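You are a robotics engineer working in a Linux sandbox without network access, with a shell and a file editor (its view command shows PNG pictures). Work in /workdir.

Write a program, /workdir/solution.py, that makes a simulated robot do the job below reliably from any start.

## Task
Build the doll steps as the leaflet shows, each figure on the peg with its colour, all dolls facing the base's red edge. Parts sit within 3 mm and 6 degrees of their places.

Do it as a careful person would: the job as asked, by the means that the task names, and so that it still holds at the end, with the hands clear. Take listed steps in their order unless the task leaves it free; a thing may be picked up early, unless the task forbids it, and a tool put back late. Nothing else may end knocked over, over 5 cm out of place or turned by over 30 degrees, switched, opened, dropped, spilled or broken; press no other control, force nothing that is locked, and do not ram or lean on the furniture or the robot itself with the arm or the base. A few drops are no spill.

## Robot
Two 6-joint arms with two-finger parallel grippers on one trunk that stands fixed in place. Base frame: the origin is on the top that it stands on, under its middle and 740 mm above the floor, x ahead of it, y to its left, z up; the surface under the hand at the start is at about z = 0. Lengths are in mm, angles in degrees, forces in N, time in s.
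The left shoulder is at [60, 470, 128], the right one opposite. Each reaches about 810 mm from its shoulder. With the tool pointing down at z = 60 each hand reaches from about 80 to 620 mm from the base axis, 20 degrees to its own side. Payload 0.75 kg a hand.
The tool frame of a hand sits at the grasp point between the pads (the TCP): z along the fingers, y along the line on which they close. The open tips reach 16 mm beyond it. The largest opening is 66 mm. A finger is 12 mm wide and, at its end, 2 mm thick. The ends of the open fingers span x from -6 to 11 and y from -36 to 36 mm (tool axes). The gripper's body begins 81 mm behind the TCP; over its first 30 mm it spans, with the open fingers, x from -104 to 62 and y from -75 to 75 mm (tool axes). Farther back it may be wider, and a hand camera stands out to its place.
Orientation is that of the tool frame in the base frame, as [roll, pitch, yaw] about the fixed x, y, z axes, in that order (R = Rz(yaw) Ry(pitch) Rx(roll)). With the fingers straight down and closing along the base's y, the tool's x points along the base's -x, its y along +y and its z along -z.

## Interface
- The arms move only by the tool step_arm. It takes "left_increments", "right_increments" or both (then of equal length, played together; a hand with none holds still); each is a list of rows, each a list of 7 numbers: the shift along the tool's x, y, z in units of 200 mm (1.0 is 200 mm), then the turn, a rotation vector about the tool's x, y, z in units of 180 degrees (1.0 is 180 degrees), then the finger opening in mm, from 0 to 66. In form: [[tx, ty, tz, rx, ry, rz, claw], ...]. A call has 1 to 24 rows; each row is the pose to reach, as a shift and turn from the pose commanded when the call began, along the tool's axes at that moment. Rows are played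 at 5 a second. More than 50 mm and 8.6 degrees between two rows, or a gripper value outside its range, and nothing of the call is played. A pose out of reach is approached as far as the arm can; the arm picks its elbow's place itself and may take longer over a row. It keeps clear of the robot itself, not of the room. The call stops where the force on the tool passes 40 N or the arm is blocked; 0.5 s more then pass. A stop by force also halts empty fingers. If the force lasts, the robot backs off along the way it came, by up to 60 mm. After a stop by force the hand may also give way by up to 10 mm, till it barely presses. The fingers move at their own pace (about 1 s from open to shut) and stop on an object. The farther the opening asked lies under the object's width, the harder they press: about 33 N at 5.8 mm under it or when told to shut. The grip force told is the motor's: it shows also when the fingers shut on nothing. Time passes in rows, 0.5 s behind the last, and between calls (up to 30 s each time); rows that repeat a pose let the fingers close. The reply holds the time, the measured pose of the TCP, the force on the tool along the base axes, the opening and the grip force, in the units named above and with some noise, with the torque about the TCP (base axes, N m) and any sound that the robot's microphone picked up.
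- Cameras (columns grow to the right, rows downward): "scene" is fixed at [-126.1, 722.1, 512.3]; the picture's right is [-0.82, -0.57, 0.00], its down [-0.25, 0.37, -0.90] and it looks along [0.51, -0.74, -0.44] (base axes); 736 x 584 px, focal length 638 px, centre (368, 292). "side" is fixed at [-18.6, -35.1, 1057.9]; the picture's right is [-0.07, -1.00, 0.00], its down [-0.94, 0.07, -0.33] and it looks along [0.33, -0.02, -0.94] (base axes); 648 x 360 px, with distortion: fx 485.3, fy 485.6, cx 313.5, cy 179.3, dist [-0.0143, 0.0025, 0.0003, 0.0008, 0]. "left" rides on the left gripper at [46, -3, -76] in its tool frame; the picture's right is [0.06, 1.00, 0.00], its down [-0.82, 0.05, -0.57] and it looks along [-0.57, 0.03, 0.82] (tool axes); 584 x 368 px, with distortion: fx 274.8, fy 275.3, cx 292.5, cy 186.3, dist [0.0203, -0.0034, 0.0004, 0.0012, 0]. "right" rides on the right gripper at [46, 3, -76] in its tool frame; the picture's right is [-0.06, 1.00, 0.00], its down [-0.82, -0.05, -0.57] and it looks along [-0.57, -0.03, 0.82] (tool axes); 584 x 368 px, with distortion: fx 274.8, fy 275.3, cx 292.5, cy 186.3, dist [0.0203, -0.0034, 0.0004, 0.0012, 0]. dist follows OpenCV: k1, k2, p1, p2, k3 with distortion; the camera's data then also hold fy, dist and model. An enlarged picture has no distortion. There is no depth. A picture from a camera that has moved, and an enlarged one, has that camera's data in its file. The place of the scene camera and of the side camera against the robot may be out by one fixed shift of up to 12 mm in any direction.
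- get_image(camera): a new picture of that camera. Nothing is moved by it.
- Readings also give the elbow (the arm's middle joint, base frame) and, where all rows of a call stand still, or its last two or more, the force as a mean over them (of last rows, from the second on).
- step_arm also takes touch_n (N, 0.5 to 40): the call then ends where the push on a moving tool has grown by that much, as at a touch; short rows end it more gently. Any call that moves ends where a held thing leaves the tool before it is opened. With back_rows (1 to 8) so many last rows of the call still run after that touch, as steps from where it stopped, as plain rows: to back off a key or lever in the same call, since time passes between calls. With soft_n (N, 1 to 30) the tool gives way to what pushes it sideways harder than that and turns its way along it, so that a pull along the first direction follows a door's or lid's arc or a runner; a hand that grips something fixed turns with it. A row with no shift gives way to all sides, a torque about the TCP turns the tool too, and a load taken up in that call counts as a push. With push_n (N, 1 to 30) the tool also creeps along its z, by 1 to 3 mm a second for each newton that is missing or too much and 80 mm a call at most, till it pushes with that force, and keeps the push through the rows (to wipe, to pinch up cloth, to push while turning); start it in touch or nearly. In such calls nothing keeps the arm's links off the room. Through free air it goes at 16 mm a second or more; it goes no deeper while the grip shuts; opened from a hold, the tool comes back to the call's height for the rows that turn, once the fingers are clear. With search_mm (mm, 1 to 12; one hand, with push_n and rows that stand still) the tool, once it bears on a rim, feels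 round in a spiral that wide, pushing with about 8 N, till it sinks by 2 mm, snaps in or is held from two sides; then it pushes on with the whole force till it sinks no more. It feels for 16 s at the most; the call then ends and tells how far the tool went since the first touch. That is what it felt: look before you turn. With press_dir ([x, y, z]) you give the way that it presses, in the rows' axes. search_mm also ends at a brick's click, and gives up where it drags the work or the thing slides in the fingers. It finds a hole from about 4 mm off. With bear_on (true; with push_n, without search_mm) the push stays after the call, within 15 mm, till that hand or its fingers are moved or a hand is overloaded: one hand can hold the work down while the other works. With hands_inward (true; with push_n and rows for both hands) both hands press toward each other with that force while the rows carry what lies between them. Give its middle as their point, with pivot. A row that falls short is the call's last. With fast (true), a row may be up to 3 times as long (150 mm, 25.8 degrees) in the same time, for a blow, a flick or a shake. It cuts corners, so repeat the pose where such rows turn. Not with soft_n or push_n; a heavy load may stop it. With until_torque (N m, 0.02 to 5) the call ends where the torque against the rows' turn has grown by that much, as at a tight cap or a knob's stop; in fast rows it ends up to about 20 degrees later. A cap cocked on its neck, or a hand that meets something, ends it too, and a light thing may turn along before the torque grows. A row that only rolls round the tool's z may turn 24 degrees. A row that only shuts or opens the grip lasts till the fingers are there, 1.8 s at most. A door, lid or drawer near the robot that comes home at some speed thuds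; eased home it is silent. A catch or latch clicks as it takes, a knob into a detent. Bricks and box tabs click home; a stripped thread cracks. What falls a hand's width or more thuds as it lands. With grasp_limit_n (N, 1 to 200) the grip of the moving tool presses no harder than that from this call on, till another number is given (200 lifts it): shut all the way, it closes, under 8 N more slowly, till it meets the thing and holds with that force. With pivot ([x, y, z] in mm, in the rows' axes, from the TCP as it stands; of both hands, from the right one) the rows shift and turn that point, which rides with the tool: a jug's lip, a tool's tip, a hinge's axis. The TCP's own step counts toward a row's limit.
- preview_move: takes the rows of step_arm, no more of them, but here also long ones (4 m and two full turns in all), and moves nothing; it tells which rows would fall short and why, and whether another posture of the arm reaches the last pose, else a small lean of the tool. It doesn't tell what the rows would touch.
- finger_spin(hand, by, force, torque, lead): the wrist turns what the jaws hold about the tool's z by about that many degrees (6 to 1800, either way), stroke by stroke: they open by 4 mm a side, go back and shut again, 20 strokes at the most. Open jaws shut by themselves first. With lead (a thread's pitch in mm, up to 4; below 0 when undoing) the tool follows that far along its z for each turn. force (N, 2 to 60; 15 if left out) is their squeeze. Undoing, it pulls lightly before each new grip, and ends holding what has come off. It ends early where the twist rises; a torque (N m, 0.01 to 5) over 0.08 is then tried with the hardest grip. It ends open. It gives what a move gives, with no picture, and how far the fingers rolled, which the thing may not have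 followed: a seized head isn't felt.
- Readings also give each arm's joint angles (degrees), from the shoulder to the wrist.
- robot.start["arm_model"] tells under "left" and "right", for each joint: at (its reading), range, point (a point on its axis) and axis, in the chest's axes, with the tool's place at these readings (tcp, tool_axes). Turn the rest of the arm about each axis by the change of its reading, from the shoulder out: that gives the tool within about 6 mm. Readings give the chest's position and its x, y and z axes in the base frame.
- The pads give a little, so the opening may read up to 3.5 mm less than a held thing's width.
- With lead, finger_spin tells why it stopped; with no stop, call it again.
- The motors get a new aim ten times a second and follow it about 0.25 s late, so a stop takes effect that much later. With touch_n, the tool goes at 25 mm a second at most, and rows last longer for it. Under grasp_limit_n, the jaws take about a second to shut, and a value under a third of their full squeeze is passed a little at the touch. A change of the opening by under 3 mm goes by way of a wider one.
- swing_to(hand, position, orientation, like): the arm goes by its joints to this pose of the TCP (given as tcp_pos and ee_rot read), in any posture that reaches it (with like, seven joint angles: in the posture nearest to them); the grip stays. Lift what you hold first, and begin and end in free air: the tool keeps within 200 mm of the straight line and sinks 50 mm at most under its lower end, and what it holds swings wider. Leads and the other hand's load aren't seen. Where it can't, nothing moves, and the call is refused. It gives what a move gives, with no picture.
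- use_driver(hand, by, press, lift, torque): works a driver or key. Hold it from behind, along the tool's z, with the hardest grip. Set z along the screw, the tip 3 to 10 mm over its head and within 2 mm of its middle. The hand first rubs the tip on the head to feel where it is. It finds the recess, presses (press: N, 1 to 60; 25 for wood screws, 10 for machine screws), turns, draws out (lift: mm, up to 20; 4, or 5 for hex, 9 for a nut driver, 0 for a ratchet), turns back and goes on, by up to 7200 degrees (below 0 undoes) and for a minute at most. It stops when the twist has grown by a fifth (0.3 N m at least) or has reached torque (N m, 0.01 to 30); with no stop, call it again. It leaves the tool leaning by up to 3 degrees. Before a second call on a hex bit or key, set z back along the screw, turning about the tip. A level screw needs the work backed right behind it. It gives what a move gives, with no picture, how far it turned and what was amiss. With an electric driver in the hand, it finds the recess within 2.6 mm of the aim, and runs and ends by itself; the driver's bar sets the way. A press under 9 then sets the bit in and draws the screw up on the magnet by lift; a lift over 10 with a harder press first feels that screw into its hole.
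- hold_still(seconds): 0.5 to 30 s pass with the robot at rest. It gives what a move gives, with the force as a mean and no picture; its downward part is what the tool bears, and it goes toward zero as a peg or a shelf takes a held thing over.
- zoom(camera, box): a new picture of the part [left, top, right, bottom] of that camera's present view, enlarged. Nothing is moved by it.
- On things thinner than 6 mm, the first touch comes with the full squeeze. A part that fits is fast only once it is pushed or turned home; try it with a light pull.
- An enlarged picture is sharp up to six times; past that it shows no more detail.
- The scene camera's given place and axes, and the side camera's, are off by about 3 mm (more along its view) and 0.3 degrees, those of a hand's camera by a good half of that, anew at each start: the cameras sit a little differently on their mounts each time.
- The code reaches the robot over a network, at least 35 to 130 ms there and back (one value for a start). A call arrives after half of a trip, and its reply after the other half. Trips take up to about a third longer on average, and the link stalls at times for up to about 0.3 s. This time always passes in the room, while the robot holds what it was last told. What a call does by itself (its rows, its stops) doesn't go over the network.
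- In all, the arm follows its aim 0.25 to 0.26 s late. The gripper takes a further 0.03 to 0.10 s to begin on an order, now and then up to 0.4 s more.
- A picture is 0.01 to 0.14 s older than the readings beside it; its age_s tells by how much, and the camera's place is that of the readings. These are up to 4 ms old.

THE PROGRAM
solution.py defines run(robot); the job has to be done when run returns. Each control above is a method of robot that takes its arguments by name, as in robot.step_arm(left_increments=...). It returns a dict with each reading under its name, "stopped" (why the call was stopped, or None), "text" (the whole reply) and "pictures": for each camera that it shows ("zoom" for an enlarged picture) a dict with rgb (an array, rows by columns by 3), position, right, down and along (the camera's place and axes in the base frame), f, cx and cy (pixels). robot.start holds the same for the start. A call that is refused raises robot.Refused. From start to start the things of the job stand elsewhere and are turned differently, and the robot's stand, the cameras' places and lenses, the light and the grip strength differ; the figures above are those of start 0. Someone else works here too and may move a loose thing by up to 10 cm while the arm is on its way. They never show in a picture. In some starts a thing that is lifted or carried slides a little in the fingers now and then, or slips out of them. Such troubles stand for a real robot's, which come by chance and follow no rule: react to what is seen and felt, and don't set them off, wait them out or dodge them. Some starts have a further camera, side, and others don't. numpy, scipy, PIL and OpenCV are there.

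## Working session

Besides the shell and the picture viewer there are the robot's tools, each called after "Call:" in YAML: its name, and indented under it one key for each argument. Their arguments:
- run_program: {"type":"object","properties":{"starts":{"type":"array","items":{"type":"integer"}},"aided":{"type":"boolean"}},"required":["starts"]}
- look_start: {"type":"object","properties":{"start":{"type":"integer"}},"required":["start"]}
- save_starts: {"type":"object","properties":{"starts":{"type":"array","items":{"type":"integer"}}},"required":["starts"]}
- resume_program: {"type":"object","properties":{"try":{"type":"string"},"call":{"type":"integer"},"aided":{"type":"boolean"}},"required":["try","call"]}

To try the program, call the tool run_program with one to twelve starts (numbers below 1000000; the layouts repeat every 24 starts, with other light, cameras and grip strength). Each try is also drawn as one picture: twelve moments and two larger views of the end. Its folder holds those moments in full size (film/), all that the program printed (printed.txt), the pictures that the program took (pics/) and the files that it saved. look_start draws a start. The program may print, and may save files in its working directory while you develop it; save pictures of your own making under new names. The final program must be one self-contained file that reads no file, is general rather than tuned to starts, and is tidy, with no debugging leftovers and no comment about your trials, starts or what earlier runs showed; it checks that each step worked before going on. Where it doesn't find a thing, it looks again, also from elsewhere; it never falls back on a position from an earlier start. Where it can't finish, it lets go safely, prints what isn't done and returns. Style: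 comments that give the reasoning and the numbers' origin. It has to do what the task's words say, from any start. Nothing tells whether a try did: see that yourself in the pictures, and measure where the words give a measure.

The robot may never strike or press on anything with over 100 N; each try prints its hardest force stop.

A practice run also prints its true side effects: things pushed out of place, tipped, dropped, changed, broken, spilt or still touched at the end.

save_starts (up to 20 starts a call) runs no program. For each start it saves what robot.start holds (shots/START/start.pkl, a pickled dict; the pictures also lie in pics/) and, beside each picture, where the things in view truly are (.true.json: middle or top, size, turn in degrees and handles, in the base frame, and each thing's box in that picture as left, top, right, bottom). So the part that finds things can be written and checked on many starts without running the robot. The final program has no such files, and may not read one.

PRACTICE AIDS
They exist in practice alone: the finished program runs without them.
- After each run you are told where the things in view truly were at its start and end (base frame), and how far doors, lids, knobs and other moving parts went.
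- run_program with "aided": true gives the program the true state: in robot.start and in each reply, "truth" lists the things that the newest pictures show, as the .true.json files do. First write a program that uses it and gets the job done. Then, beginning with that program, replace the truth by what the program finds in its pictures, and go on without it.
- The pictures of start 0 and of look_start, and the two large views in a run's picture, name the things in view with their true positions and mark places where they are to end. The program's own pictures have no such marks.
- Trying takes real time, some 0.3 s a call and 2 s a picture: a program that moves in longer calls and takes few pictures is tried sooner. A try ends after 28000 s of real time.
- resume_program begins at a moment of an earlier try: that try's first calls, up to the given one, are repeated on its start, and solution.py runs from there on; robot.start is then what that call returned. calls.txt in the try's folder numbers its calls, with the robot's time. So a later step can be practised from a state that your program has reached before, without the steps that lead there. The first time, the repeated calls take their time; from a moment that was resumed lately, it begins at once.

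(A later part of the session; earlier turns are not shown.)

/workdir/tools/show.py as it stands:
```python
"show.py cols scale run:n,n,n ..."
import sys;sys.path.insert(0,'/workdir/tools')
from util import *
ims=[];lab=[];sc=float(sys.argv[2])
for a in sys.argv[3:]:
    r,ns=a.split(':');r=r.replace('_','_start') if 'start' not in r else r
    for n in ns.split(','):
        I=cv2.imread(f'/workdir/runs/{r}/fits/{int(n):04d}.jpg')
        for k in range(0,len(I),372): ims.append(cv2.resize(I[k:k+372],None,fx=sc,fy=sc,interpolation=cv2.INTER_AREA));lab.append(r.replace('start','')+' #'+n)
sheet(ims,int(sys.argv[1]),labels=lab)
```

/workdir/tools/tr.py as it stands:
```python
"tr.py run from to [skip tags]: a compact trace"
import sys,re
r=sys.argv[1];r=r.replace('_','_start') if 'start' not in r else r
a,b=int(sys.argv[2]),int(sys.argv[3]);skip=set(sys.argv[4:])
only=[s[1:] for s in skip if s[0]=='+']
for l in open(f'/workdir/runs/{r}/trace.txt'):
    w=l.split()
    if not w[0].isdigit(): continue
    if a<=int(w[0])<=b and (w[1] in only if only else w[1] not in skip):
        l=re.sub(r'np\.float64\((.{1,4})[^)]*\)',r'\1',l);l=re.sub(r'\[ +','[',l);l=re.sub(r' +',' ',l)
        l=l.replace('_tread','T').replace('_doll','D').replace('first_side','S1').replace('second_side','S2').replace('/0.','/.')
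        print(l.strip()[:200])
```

```bash
cd /workdir; python3 tools/tr.py 019_49 1119 1306 SHORT | cut -c1-150; python3 tools/show.py 3 0.75 019_49:131,132,138,140,141,142
```

```text
1119 fit #132 r 0.80 tray:110/.95 S1:17/1.00 S2:9/.33 greenT:24/.67 yellowT:6/1.00 base:28/.89 pot:77/.70
1136 face left -30 [50, 260, 1.0]
1146 fit #133 rl 0.84 tray:102/.79 S1:12/.92 S2:40/.72 greenT:84/.90 yellowT:354/.96 redT:1130/.97 arch:448/.47 base:7/.14 pot:123/.75
1146 err pot [1.23 -7.53 36.65 -0.49 -1.69 0.91]
1149 line right [-1.52 -6.72 5.21] [0.16 -1.15 0.74 -1.17 0.96 -0.16] [4. 7.1 0.6]
1152 fit #134 rl 0.84 tray:41/.83 S1:14/.93 S2:36/.67 greenT:29/.72 yellowT:418/.97 redT:1068/.96 arch:362/.41 base:10/.60 pot:119/.76
1152 err pot [2.84 -6.36 22.25 -0.17 -1.38 0.23]
1152 settle 0 [-0.43 -6.32] 7.80
1154 settle 1 [0.38 -4.09] 1.00
1155 settle 2 [-0.71 -5.15] -0.10
1156 settle 3 [1.36 -3.33] 2.40
1158 settle 4 [1.73 -2.42] 3.30
1159 settle 5 [-1.08 -5.7 ] -4.20
1161 settle 6 [-0.86 -4.51] 0.50
1162 settle 7 [1.63 -3.38] 5.90
1163 settle 8 [-0.41 -6.72] -4.40
1164 settle 9 [-0.17 -4.25] -2.70
1169 fit #135 rl 0.84 tray:35/.83 S1:8/1.00 S2:33/.58 greenT:22/.64 yellowT:447/.96 redT:1029/.96 arch:343/.38 base:10/.60 pot:123/.74
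1169 err pot [3.78 -3. 14.49 -0.09 -1.35 0.38]
1169 settle 0 [1.87 -4.27] -0.00
1171 settle 1 [-0.71 -6.77] -3.60
1172 settle 2 [-1.26 -4.7 ] 1.50
1173 settle 3 [-1.09 -2.09] 4.40
1175 settle 4 [2.48 -3.78] 2.90
1176 settle 5 [0.45 -6.55] -5.30
1178 settle 6 [-0.14 -4.99] -3.90
1179 settle 7 [-0.13 -2.1 ] 0.80
1180 settle 8 [0.36 -6.03] 4.50
1182 settle 9 [1.63 -2.99] 5.80
1186 fit #136 rl 0.83 tray:33/.79 S1:11/.82 S2:29/.66 greenT:18/.61 yellowT:393/.96 redT:1069/.96 arch:376/.41 base:7/.71 pot:121/.81
1186 err pot [1.41 -2.34 20.46 1.51 -0.73 0.42]
1186 settle 0 [0.53 -2.04] 6.00
1188 settle 1 [1.8 -3.15] 1.90
1189 settle 2 [2.28 -2.32] 3.00
1191 settle 3 [-1.62 -5.99] -5.10
1192 settle 4 [-0.65 -2.52] -0.50
1193 settle 5 [1.46 -4.25] 1.50
1195 settle 6 [1.48 -4.07] 2.00
1196 settle 7 [0.48 -2.23] -1.40
1197 settle 8 [1. -3.46] -1.80
1199 settle 9 [1.14 -4.24] -0.10
1203 entered [6.68 -5.54 9.32 -0.97 -2.18 0.45] [1.6 1.3 1.2]
1209 line right [1.88 -6.69 8.65] [-0.09 -1.27 0.46 -1.34 0.7 0.1 ] [0.8 1. 7.3]
1213 fit #137 rl 0.85 tray:35/.83 S2:35/.51 greenT:22/.68 yellowT:506/.96 redT:924/.96 arch:292/.41 base:11/.45 pot:122/.78
1213 err pot [6.46 -4.07 7.76 2.67 -1.18 -0.17]
1213 BLOCKED
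1220 line right [0.77 -5.68 -5.39] [0.07 -0.2 1.06 -1.32 0.3 -0.02] [0. -0.9 -2.1]
1222 line right [-1.33 -6.61 12.33] [0.13 -1.48 0.14 -1.08 1.32 -0.38] [3.4 4.5 2. ]
1226 fit #138 rl 0.84 tray:48/.85 S1:17/.82 S2:34/.62 greenT:34/.79 yellowT:386/.96 redT:1105/.96 arch:408/.46 base:10/.60 pot:112/.78
1226 err pot [2.09 -6.11 28.22 0.77 -1.08 0.44]
1226 settle 0 [-0.66 -5.34] 13.70
1229 settle 1 [-0.77 -2.96] 5.10
1230 settle 2 [-0.83 -3.43] 3.60
1232 settle 3 [1.4 -3.96] 0.50
1233 settle 4 [2.19 -2.67] 2.50
1234 settle 5 [-0.13 -5.75] -4.40
1235 settle 6 [-0.63 -4.38] 0.60
1236 settle 7 [1.1 -3.81] 3.20
1237 settle 8 [1.18 -3.04] -0.10
1238 settle 9 [0.48 -4.13] -1.30
1243 fit #139 rl 0.84 tray:32/.81 S1:11/.73 S2:33/.70 greenT:16/.56 yellowT:465/.96 redT:1032/.96 arch:340/.40 base:13/.62 pot:119/.76
1243 err pot [3.48 -2.28 14.8 0.31 -1.24 0.34]
1243 settle 0 [2.08 -3.38] 0.30
1245 settle 1 [1.78 -2.56] 2.30
1246 settle 2 [-0.74 -4.24] 5.70
1247 settle 3 [1.68 -1.4 ] 6.60
1248 settle 4 [0.96 -4.76] 3.90
1250 settle 5 [0.72 -2.13] 2.70
1251 settle 6 [-0.38 -2.9 ] -1.10
1252 settle 7 [2.51 -2.51] 3.20
1253 settle 8 [1.51 -3.29] 6.60
1254 settle 9 [-0.3 -5.57] -0.30
1259 fit #140 rl 0.84 tray:34/.88 S1:18/.78 S2:38/.66 greenT:18/.61 yellowT:468/.96 redT:1020/.96 arch:337/.39 base:14/.64 pot:122/.77
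1259 err pot [2.85 -3.51 15.73 0.37 -1.96 0.72]
1259 settle 0 [0.97 -4.02] 1.20
1262 settle 1 [1.98 -4.5 ] 1.10
1263 settle 2 [-1.16 -5.69] -3.20
1264 settle 3 [1.74 -2.85] -1.60
1265 settle 4 [1.35 -4.04] -1.80
1266 settle 5 [0.71 -1.95] 2.90
1268 settle 6 [0.79 -6.15] -4.30
1269 settle 7 [0.72 -5.61] -1.00
1271 settle 8 [0.55 -3.18] 0.10
1272 settle 9 [1.83 -3.93] -0.70
1275 entered [6.18 -10.39 12.66 -0.96 -2.3 0.86] [-0.6 0. 2.6]
1283 line right [1.37 -10.79 5.24] [-0.23 -1.51 1.38 -1.34 0.93 -0.05] [-3.8 -7.5 2.7]
1287 fit #141 rl 0.81 tray:43/.07 S1:8/.88 S2:39/.51 greenT:35/.94 yellowT:646/.96 redT:849/.97 arch:221/.15 base:61/.16 pot:120/.82
1287 err pot [10.1 -13.67 2.52 -0.23 -1.26 -0.11]
1300 line right [0.75 -5.34 6.22] [0.09 -0.72 -0.03 -1.24 0.92 -0.15] [1.1 1. -2.6]
1304 fit #142 lr 0.80 tray:263/.71 S1:17/.76 S2:19/.79 greenT:62/.66 yellowT:170/.95 redT:588/.97 arch:262/.70 base:10/.90 pot:96/.11
1305 fit #143 lr 0.81 tray:266/.73 S1:16/.81 S2:19/.79 greenT:62/.74 yellowT:168/.96 redT:594/.97 arch:262/.71 base:10/.80 pot:96/.14
1305 fit #144 lr 0.80 tray:267/.72 S1:16/.81 S2:18/.83 greenT:63/.75 yellowT:170/.95 redT:586/.97 arch:265/.71 base:10/.80 pot:93/.09
1305 TROUBLE pot the pot is not where it was
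```

View /workdir/view/a.png

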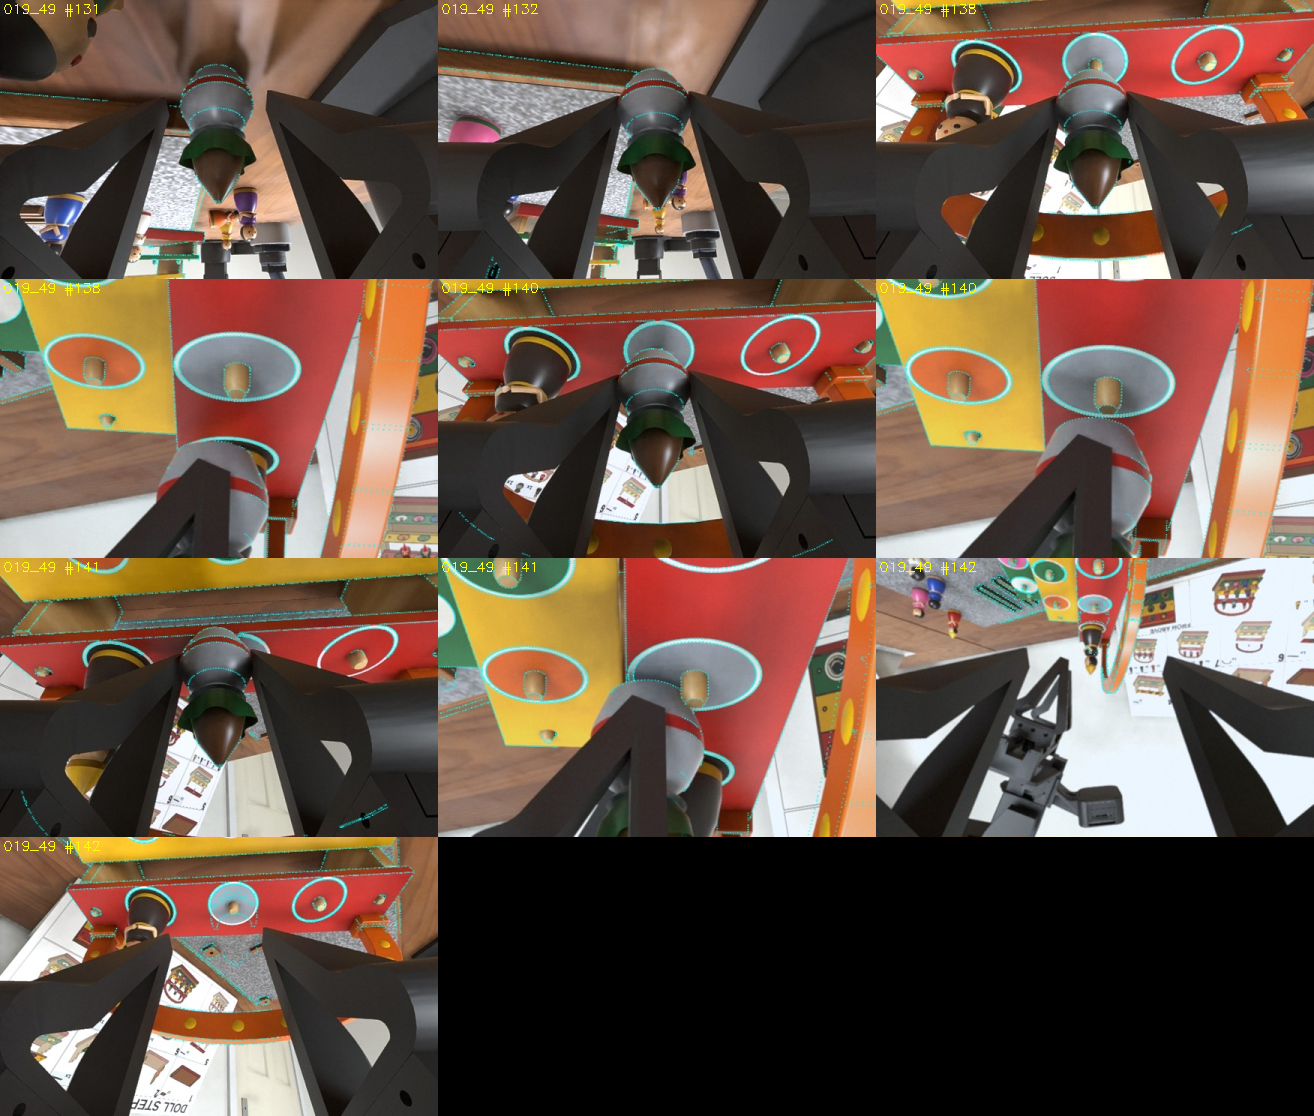

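```bash
cd /workdir; grep "^1101 SHORT" runs/019_start49/trace.txt | cut -c1-700; grep -n "^ *[0-9]*" runs/019_start49/calls.txt | awk 'NR>=400 && NR<=403' | cut -c1-600; grep -rl preview runs/*/solution.py | head; head -c 1500 runs/016_start5/printed.txt; echo; head -c 1500 runs/017_start0/printed.txt
```

```text
1101 SHORT right [-0.84 -1.42 -1.   -1.11  2.28  0.37] [ -27.07  -11.7   150.14   26.02   60.45 -143.32] time: 524.6 | left_tcp_pos: [343.7, 72.5, 239.4] | left_ee_rot: [175.2, 48.7, 130.3] | left_contact_force: [-0.1, 1.2, -0.8] | left_wrist_torque: [0.02, 0.04, 0.01] | left_grip_width: 65.2 | left_grasp_force: 0.0 | left_joint angles: [59.4, -2.2, 0.0, 103.6, -22.5, 32.9, 25.7] | left_elbow: [83.9, 429.0, 430.0] | right_tcp_pos: [223.8, -468.1, 32.1] | right_ee_rot: [-178.7, 27.4, -80.2] | right_contact_force: [1.0, -1.5, 2.1] | right_wrist_
400:400 510.8 s step_arm
401:401 513.0 s step_arm
402:402 513.0 s zoom
403:403 513.1 s zoom
runs/005_start0/solution.py
runs/016_start5/solution.py
runs/017_start0/solution.py
runs/018_start1/solution.py
runs/018_start10/solution.py
runs/018_start12/solution.py
runs/018_start13/solution.py
runs/018_start17/solution.py
runs/018_start21/solution.py
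runs/018_start3/solution.py
foot ['stopped', 'text', 'every row is in reach', 'pictures'] every row is in reach
foot ['stopped', 'text', 'every row is in reach', 'pictures'] every row is in reach
foot ['stopped', 'text', 'every row is in reach', 'pictures'] every row is in reach
pole ['stopped', 'text', 'right hand would fall short', 'pictures'] right hand would fall short: row 22, 23 (row 22: the arm would meet the robot's body; short by 6.0 mm and 0.0 degrees; no clear posture reaches the last pose from here; it does with the tool turned by [6.0, 13.0, -4.0] degrees about the base axes)
arms ['stopped', 'text', 'every row is in reach', 'pictures'] every row is in reach
arms ['stopped', 'text', 'every row is in reach', 'pictures'] every row is in reach
arms ['stopped', 'text', 'right hand would fall short', 'pictures'] right hand would fall short: row 22, 23 (row 22: the arm would meet the other arm; short by 6.0 mm and 0.0 degrees; no clear posture reaches the last pose from here; it does with the tool turned by [7.0, 13.0, 4.0] degrees about the base axes)
```

```bash
cd /workdir; ls; wc -l src/*; cat src/c_arm.py
```

```text
pics
runs
shots
solution.py
src
src_old
start0
tools
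view
      0 src/__pycache__
      1 src/_doc.txt
    100 src/a_math.py
    197 src/b_shape.py
    206 src/c_arm.py
    230 src/d_sight.py
    117 src/e_parts.py
    141 src/f_eyes.py
    209 src/f_find.py
    255 src/g_bench.py
    191 src/i_hands.py
    218 src/j_search.py
    221 src/k_plan.py
    274 src/l_job.py
   2360 total
from b_shape import *

# --------------------------------------------------------------------------------------
# The arms. Link lengths and joint ranges are those of robot.start["arm_model"]; the
# ranges are drawn in by a few degrees, so that the soft joints never lean on a stop.
# --------------------------------------------------------------------------------------
UPPER, BEND, FORE, HAND = np.hypot(300, 59.55), np.arctan2(59.55, 300), 300.0, 199.7
LOWEST = np.array([-170, -100, 22, -170, 12, -170]) * DEG
HIGHEST = np.array([170, 67, 165, 170, 123, 170]) * DEG
OPEN = 66.0
# What may be wrong between the readings and the camera: six joint zeros, the camera's
# seat, the joints' give under their load (per N m), and the seat of the whole arm.
ARM_SPREAD = np.r_[np.full(6, 3 * DEG), spread(0.4, 0.2), np.array([0, 0.3, 0.5, 1, 1, 1]) * DEG,
                   spread(1.5, 0.2)]
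# How far each joint comes to rest from its aim, by friction and sag, and how much more per N m of
# its load: after it has turned toward lower angles, and after it has turned toward higher ones.
LAG = np.array([[[0.11, 0.35, 0.3, 0.16, 0.21, 0.14], [0, 0.205, 0.17, 0.6, 0.3, 0]],
                [[-0.16, -0.15, 0, -0.1, -0.14, -0.19], [0, 0.055, 0, 0.6, 0.3, 0]]]) * DEG
# A joint that rests farther from its aim than this is blocked; the wrist is the softest.
GIVE = np.array([3, 3, 3, 4.5, 4.5, 6]) * DEG
# The hand as balls (x, y, z, radius) in the tool frame; a finger's y counts from its pad.
FINGER = np.array([(x, r, z, r) for z, r, xs in (
    (14.5, 1.5, (-2, 3, 8)), (8, 2.7, (-3.5, 3, 9.5)), (-1, 4.5, (-4.5, 3, 10.5)), (-13, 6.7, (-6, 12)),
    (-27, 9.5, (-8.5, 14.5)), (-45, 12.5, (-12, 18)), (-65, 12.5, (-9, 15))) for x in xs])
PALM = np.array([(x, y, -91, 17) for x in (-9, 19) for y in (-61, -37, -12, 12, 37, 61)]
                + [(50, 0, -86, 17)] + [(x, 0, -124, 29) for x in (-40, -65, -91)]
                + [(0, 0, z, 42) for z in (-135, -170, -205)], float)
# T is the tool's pose in the part's frame; width is what the shut fingers should read, and they
# come down opened to opening. A round part is first thought of as turned by spin about its axis.
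Grasp = namedtuple("Grasp", "cost T width opening spin", defaults=[0.0])


class Trouble(Exception):
    """A step did not go as planned; the caller looks again and tries anew."""


def read_pose(reply, name):
    turn = Rotation.from_euler("xyz", reply[name + "_ee_rot"], degrees=True)
    return pose(turn.as_matrix(), reply[name + "_tcp_pos"])


def hand_balls(width):
    finger = FINGER + [0, width / 2, 0, 0]
    return np.vstack([finger, finger * [1, -1, 1, 1], PALM])


@cache
def guard_shape():
    """Where the robot's own guard stops a hand, as preview_move tells it: by the trunk and the arms' feet."""
    s = Shape().box(BLACK, (-200, 10), (-300, 300), (0, 1000))
    for y in (-470, 470):
        s.lathe(60, y, [(0, 116, BLACK), (80, 116, BLACK), (111, 56, BLACK)])
    return s.done()


class Arm:
    """One arm. q holds the joints as read and aim the joints as last commanded.

    hand is the tool frame as a Body: where the readings put it once the arm's errors are
    allowed for, corrected by rest, what the latest picture showed beyond that.
    """

    def __init__(self, robot, name):
        self.robot, self.name = robot, name
        self.shoulder = np.array([60, 470.0 if name == "left" else -470.0, 128])
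        self.errors, self.rest = np.zeros(len(ARM_SPREAD)), np.eye(4)
        self.way, self.urge = np.zeros(6, int), np.zeros(6)
        self.hand, self.grip = Body(name, None, np.eye(4)), OPEN
        self.held, self.held_width = None, 0.0
        self.take(robot.start)
        self.aim = self.q

    @property
    def grasp(self):
        """How the hand really holds its part, as last measured."""
        return Grasp(0, inv(self.held.local), self.held_width, self.held_width + 12)

    def take(self, reply):
        self.reading = read_pose(reply, self.name)
        self.q = self.joints(self.reading)
        self.width = reply[self.name + "_grip_width"]
        self.force = np.array(reply[self.name + "_contact_force"])
        self.hand.local = self.tool(self.q)
        return reply

    def links(self, q):
        """The frames of the upper arm at the shoulder, the forearm at the elbow, and the tool."""
        waist = rot_z(q[0])
        upper = pose(waist @ rot_y(q[1] + BEND), self.shoulder)
        fore = pose(waist @ rot_y(q[1] + q[2]), self.shoulder + UPPER * upper[:3, 2])
        R = fore[:3, :3] @ rot_z(q[3]) @ rot_y(q[4]) @ rot_z(q[5])
        return upper, fore, pose(R, fore[:3, 3] + FORE * fore[:3, 2] + HAND * R[:, 2])

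    def joints(self, T):
        """The joints that read as this pose, elbow up; out of reach, the arm is stretched."""
        w = T[:3, 3] - HAND * T[:3, 2] - self.shoulder
        bend = np.arccos(np.clip((w @ w - UPPER ** 2 - FORE ** 2) / (2 * UPPER * FORE), -1, 1))
        lean = np.arctan2(np.hypot(w[0], w[1]), w[2]) - np.arctan2(FORE * np.sin(bend), UPPER + FORE * np.cos(bend))
        waist = np.arctan2(w[1], w[0])
        M = (rot_z(waist) @ rot_y(lean + bend)).T @ T[:3, :3]
        return np.array([waist, lean - BEND, bend + BEND, np.arctan2(M[1, 2], M[0, 2]),
                         np.arccos(np.clip(M[2, 2], -1, 1)), np.arctan2(M[2, 1], -M[2, 0])])

    def load(self, q):
        """The weight's torque on each joint in N m, for links of 0.8, 0.7 and 0.9 kg."""
        upper, fore, tool = self.links(q)
        elbow, wrist = fore[:3, 3], tool[:3, 3] - HAND * tool[:3, 2]
        hand = 0.9 * (tool[:3, :3] @ [-8, 0, 75.0])
        at_elbow = hand + 1.25 * (wrist - elbow)
        at_shoulder = at_elbow + 2.0 * (elbow - self.shoulder)
        pitch = fore[:3, :3] @ rot_z(q[3])[:, 1]
        pairs = ((upper[:, 1], at_shoulder), (fore[:, 1], at_elbow), (fore[:, 2], hand), (pitch, hand),
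                 (tool[:, 2], hand))
        return 9.81e-3 * np.array([0] + [axis[1] * m[0] - axis[0] * m[1] for axis, m in pairs])

    def lag(self, q, way=0):
        """Reading less aim, for joints that last turned down (-1), up (1) or are left alone (0)."""
        down, up = LAG[:, 0] + LAG[:, 1] * self.load(q)
        return (down + up) / 2 + way * (up - down) / 2

    def seat(self, errors):
        return shift(*self.shoulder) @ small(errors[18:24]) @ shift(*-self.shoulder)

    def true(self, q, errors):
        """Where the fingers are at these readings, if the arm has these errors."""
        return self.seat(errors) @ self.links(q + errors[:6] + errors[12:18] * self.load(q))[2]

    def tool(self, q):
        return self.true(q, self.errors) @ self.rest

    def solve(self, T, spare=0.0):
        """The readings that put the fingers at T; None unless each joint has spare degrees left."""
        e = self.errors
        real = self.joints(inv(self.seat(e)) @ T @ inv(self.rest))
        q = real - e[:6]
        if np.any(q < LOWEST - 0.1) or np.any(q > HIGHEST + 0.1) or real[2] < BEND + 5 * DEG:
            return None
        for _ in range(2):
            q = real - e[:6] - e[12:18] * self.load(q)
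        return q if np.all((q > LOWEST + spare * DEG) & (q < HIGHEST - spare * DEG)) else None

    def balls(self, q, width):
        """Balls (x, y, z, radius) round the hand, the forearm and the upper arm."""
        upper, fore, _ = self.links(q + self.errors[:6])
        hand = hand_balls(width)
        along = np.array([[0, 0, z] for z in (50, 100, 150, 200, 250, 300)])
        links = np.vstack([apply(fore, along - [0, 0, 50]), apply(upper, along[2:])])
        return np.vstack([np.c_[apply(self.tool(q), hand[:, :3]), hand[:, 3]], np.c_[links, np.full(10, 37)]])

    def leeway(self, q, width):
        """The hand's room from the guard, which goes by the readings. No touch is at stake, so it counts thrice."""
        hand = hand_balls(width)
        return 3 * np.min(guard_shape().distance(apply(self.links(q)[2], hand[:, :3])) - hand[:, 3])

    def play(self, aims, grip=None):
        """Sends joint aims as rows of poses, each relative to the command before the call."""
        self.grip = self.grip if grip is None else float(np.clip(grip, 0, OPEN))
        steps = []
        for a, b in zip([self.aim, *aims], aims):
            # A row may move 50 mm and turn 8.6 degrees.
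            mm, degrees = gap(self.links(a)[2], self.links(b)[2])
            steps += list(np.linspace(a, b, int(max(mm / 46, degrees / 8)) + 2)[1:])
        for first in range(0, len(steps), 24):
            origin, part = inv(self.links(self.aim)[2]), steps[first:first + 24]
            rows = [[*(six(origin @ self.links(q)[2]) / np.repeat([200, np.pi], 3)).tolist(), self.grip]
                    for q in part]
            try:
                reply = self.take(self.robot.step_arm(**{self.name + "_increments": rows}))
            except self.robot.Refused as refusal:
                raise Trouble(f"a move of the {self.name} arm was refused: {refusal}") from None
            self.aim = part[-1]
            TRACE("play", self, part, reply)
            if reply["stopped"] or np.any(abs(self.q - self.aim - self.lag(self.q)) > GIVE):
                self.sync()
                raise Trouble(f"the {self.name} arm {reply['stopped'] or 'fell short of its aim'}")

    def sync(self):
        """After a stop the robot's command is unknown; a swing to where the arm is sets it anew."""
        self.aim = self.q - self.lag(self.q)
        T = self.links(self.aim)[2]
        try:
            self.take(self.robot.swing_to(
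                hand=self.name, position=T[:3, 3].tolist(),
                orientation=Rotation.from_matrix(T[:3, :3]).as_euler("xyz", degrees=True).tolist()))
        except self.robot.Refused as refusal:
            print(f"The {self.name} arm goes on from its readings: {refusal}")

    def follow(self, path, grip=None):
        """Takes the joints through these readings, aiming past each by its lag."""
        aims, self.way, self.urge = [], np.zeros(6, int), np.zeros(6)
        for last, q in zip([self.q, *path], path):
            self.way = np.where(abs(q - last) > 0.01 * DEG, np.sign(q - last), self.way).astype(int)
            aims.append(q - self.lag(q, self.way))
        self.play(aims, grip)

    def nudge(self, goal, slack):
        """One small correction toward these readings.

        A joint within its slack is aimed at the middle of its friction, so that it sticks.
        One that has not followed the last aim is urged harder.
        """
        off = goal - self.q
        way = (np.sign(off) * (abs(off) > slack)).astype(int)
        self.urge = np.clip(self.urge + 0.6 * off, -DEG, DEG) * (way == self.way) * abs(way)
        self.way = way
        self.play([np.where(way, goal, self.q) - self.lag(goal, way) + self.urge])wc: src/__pycache__: Is a directory
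```

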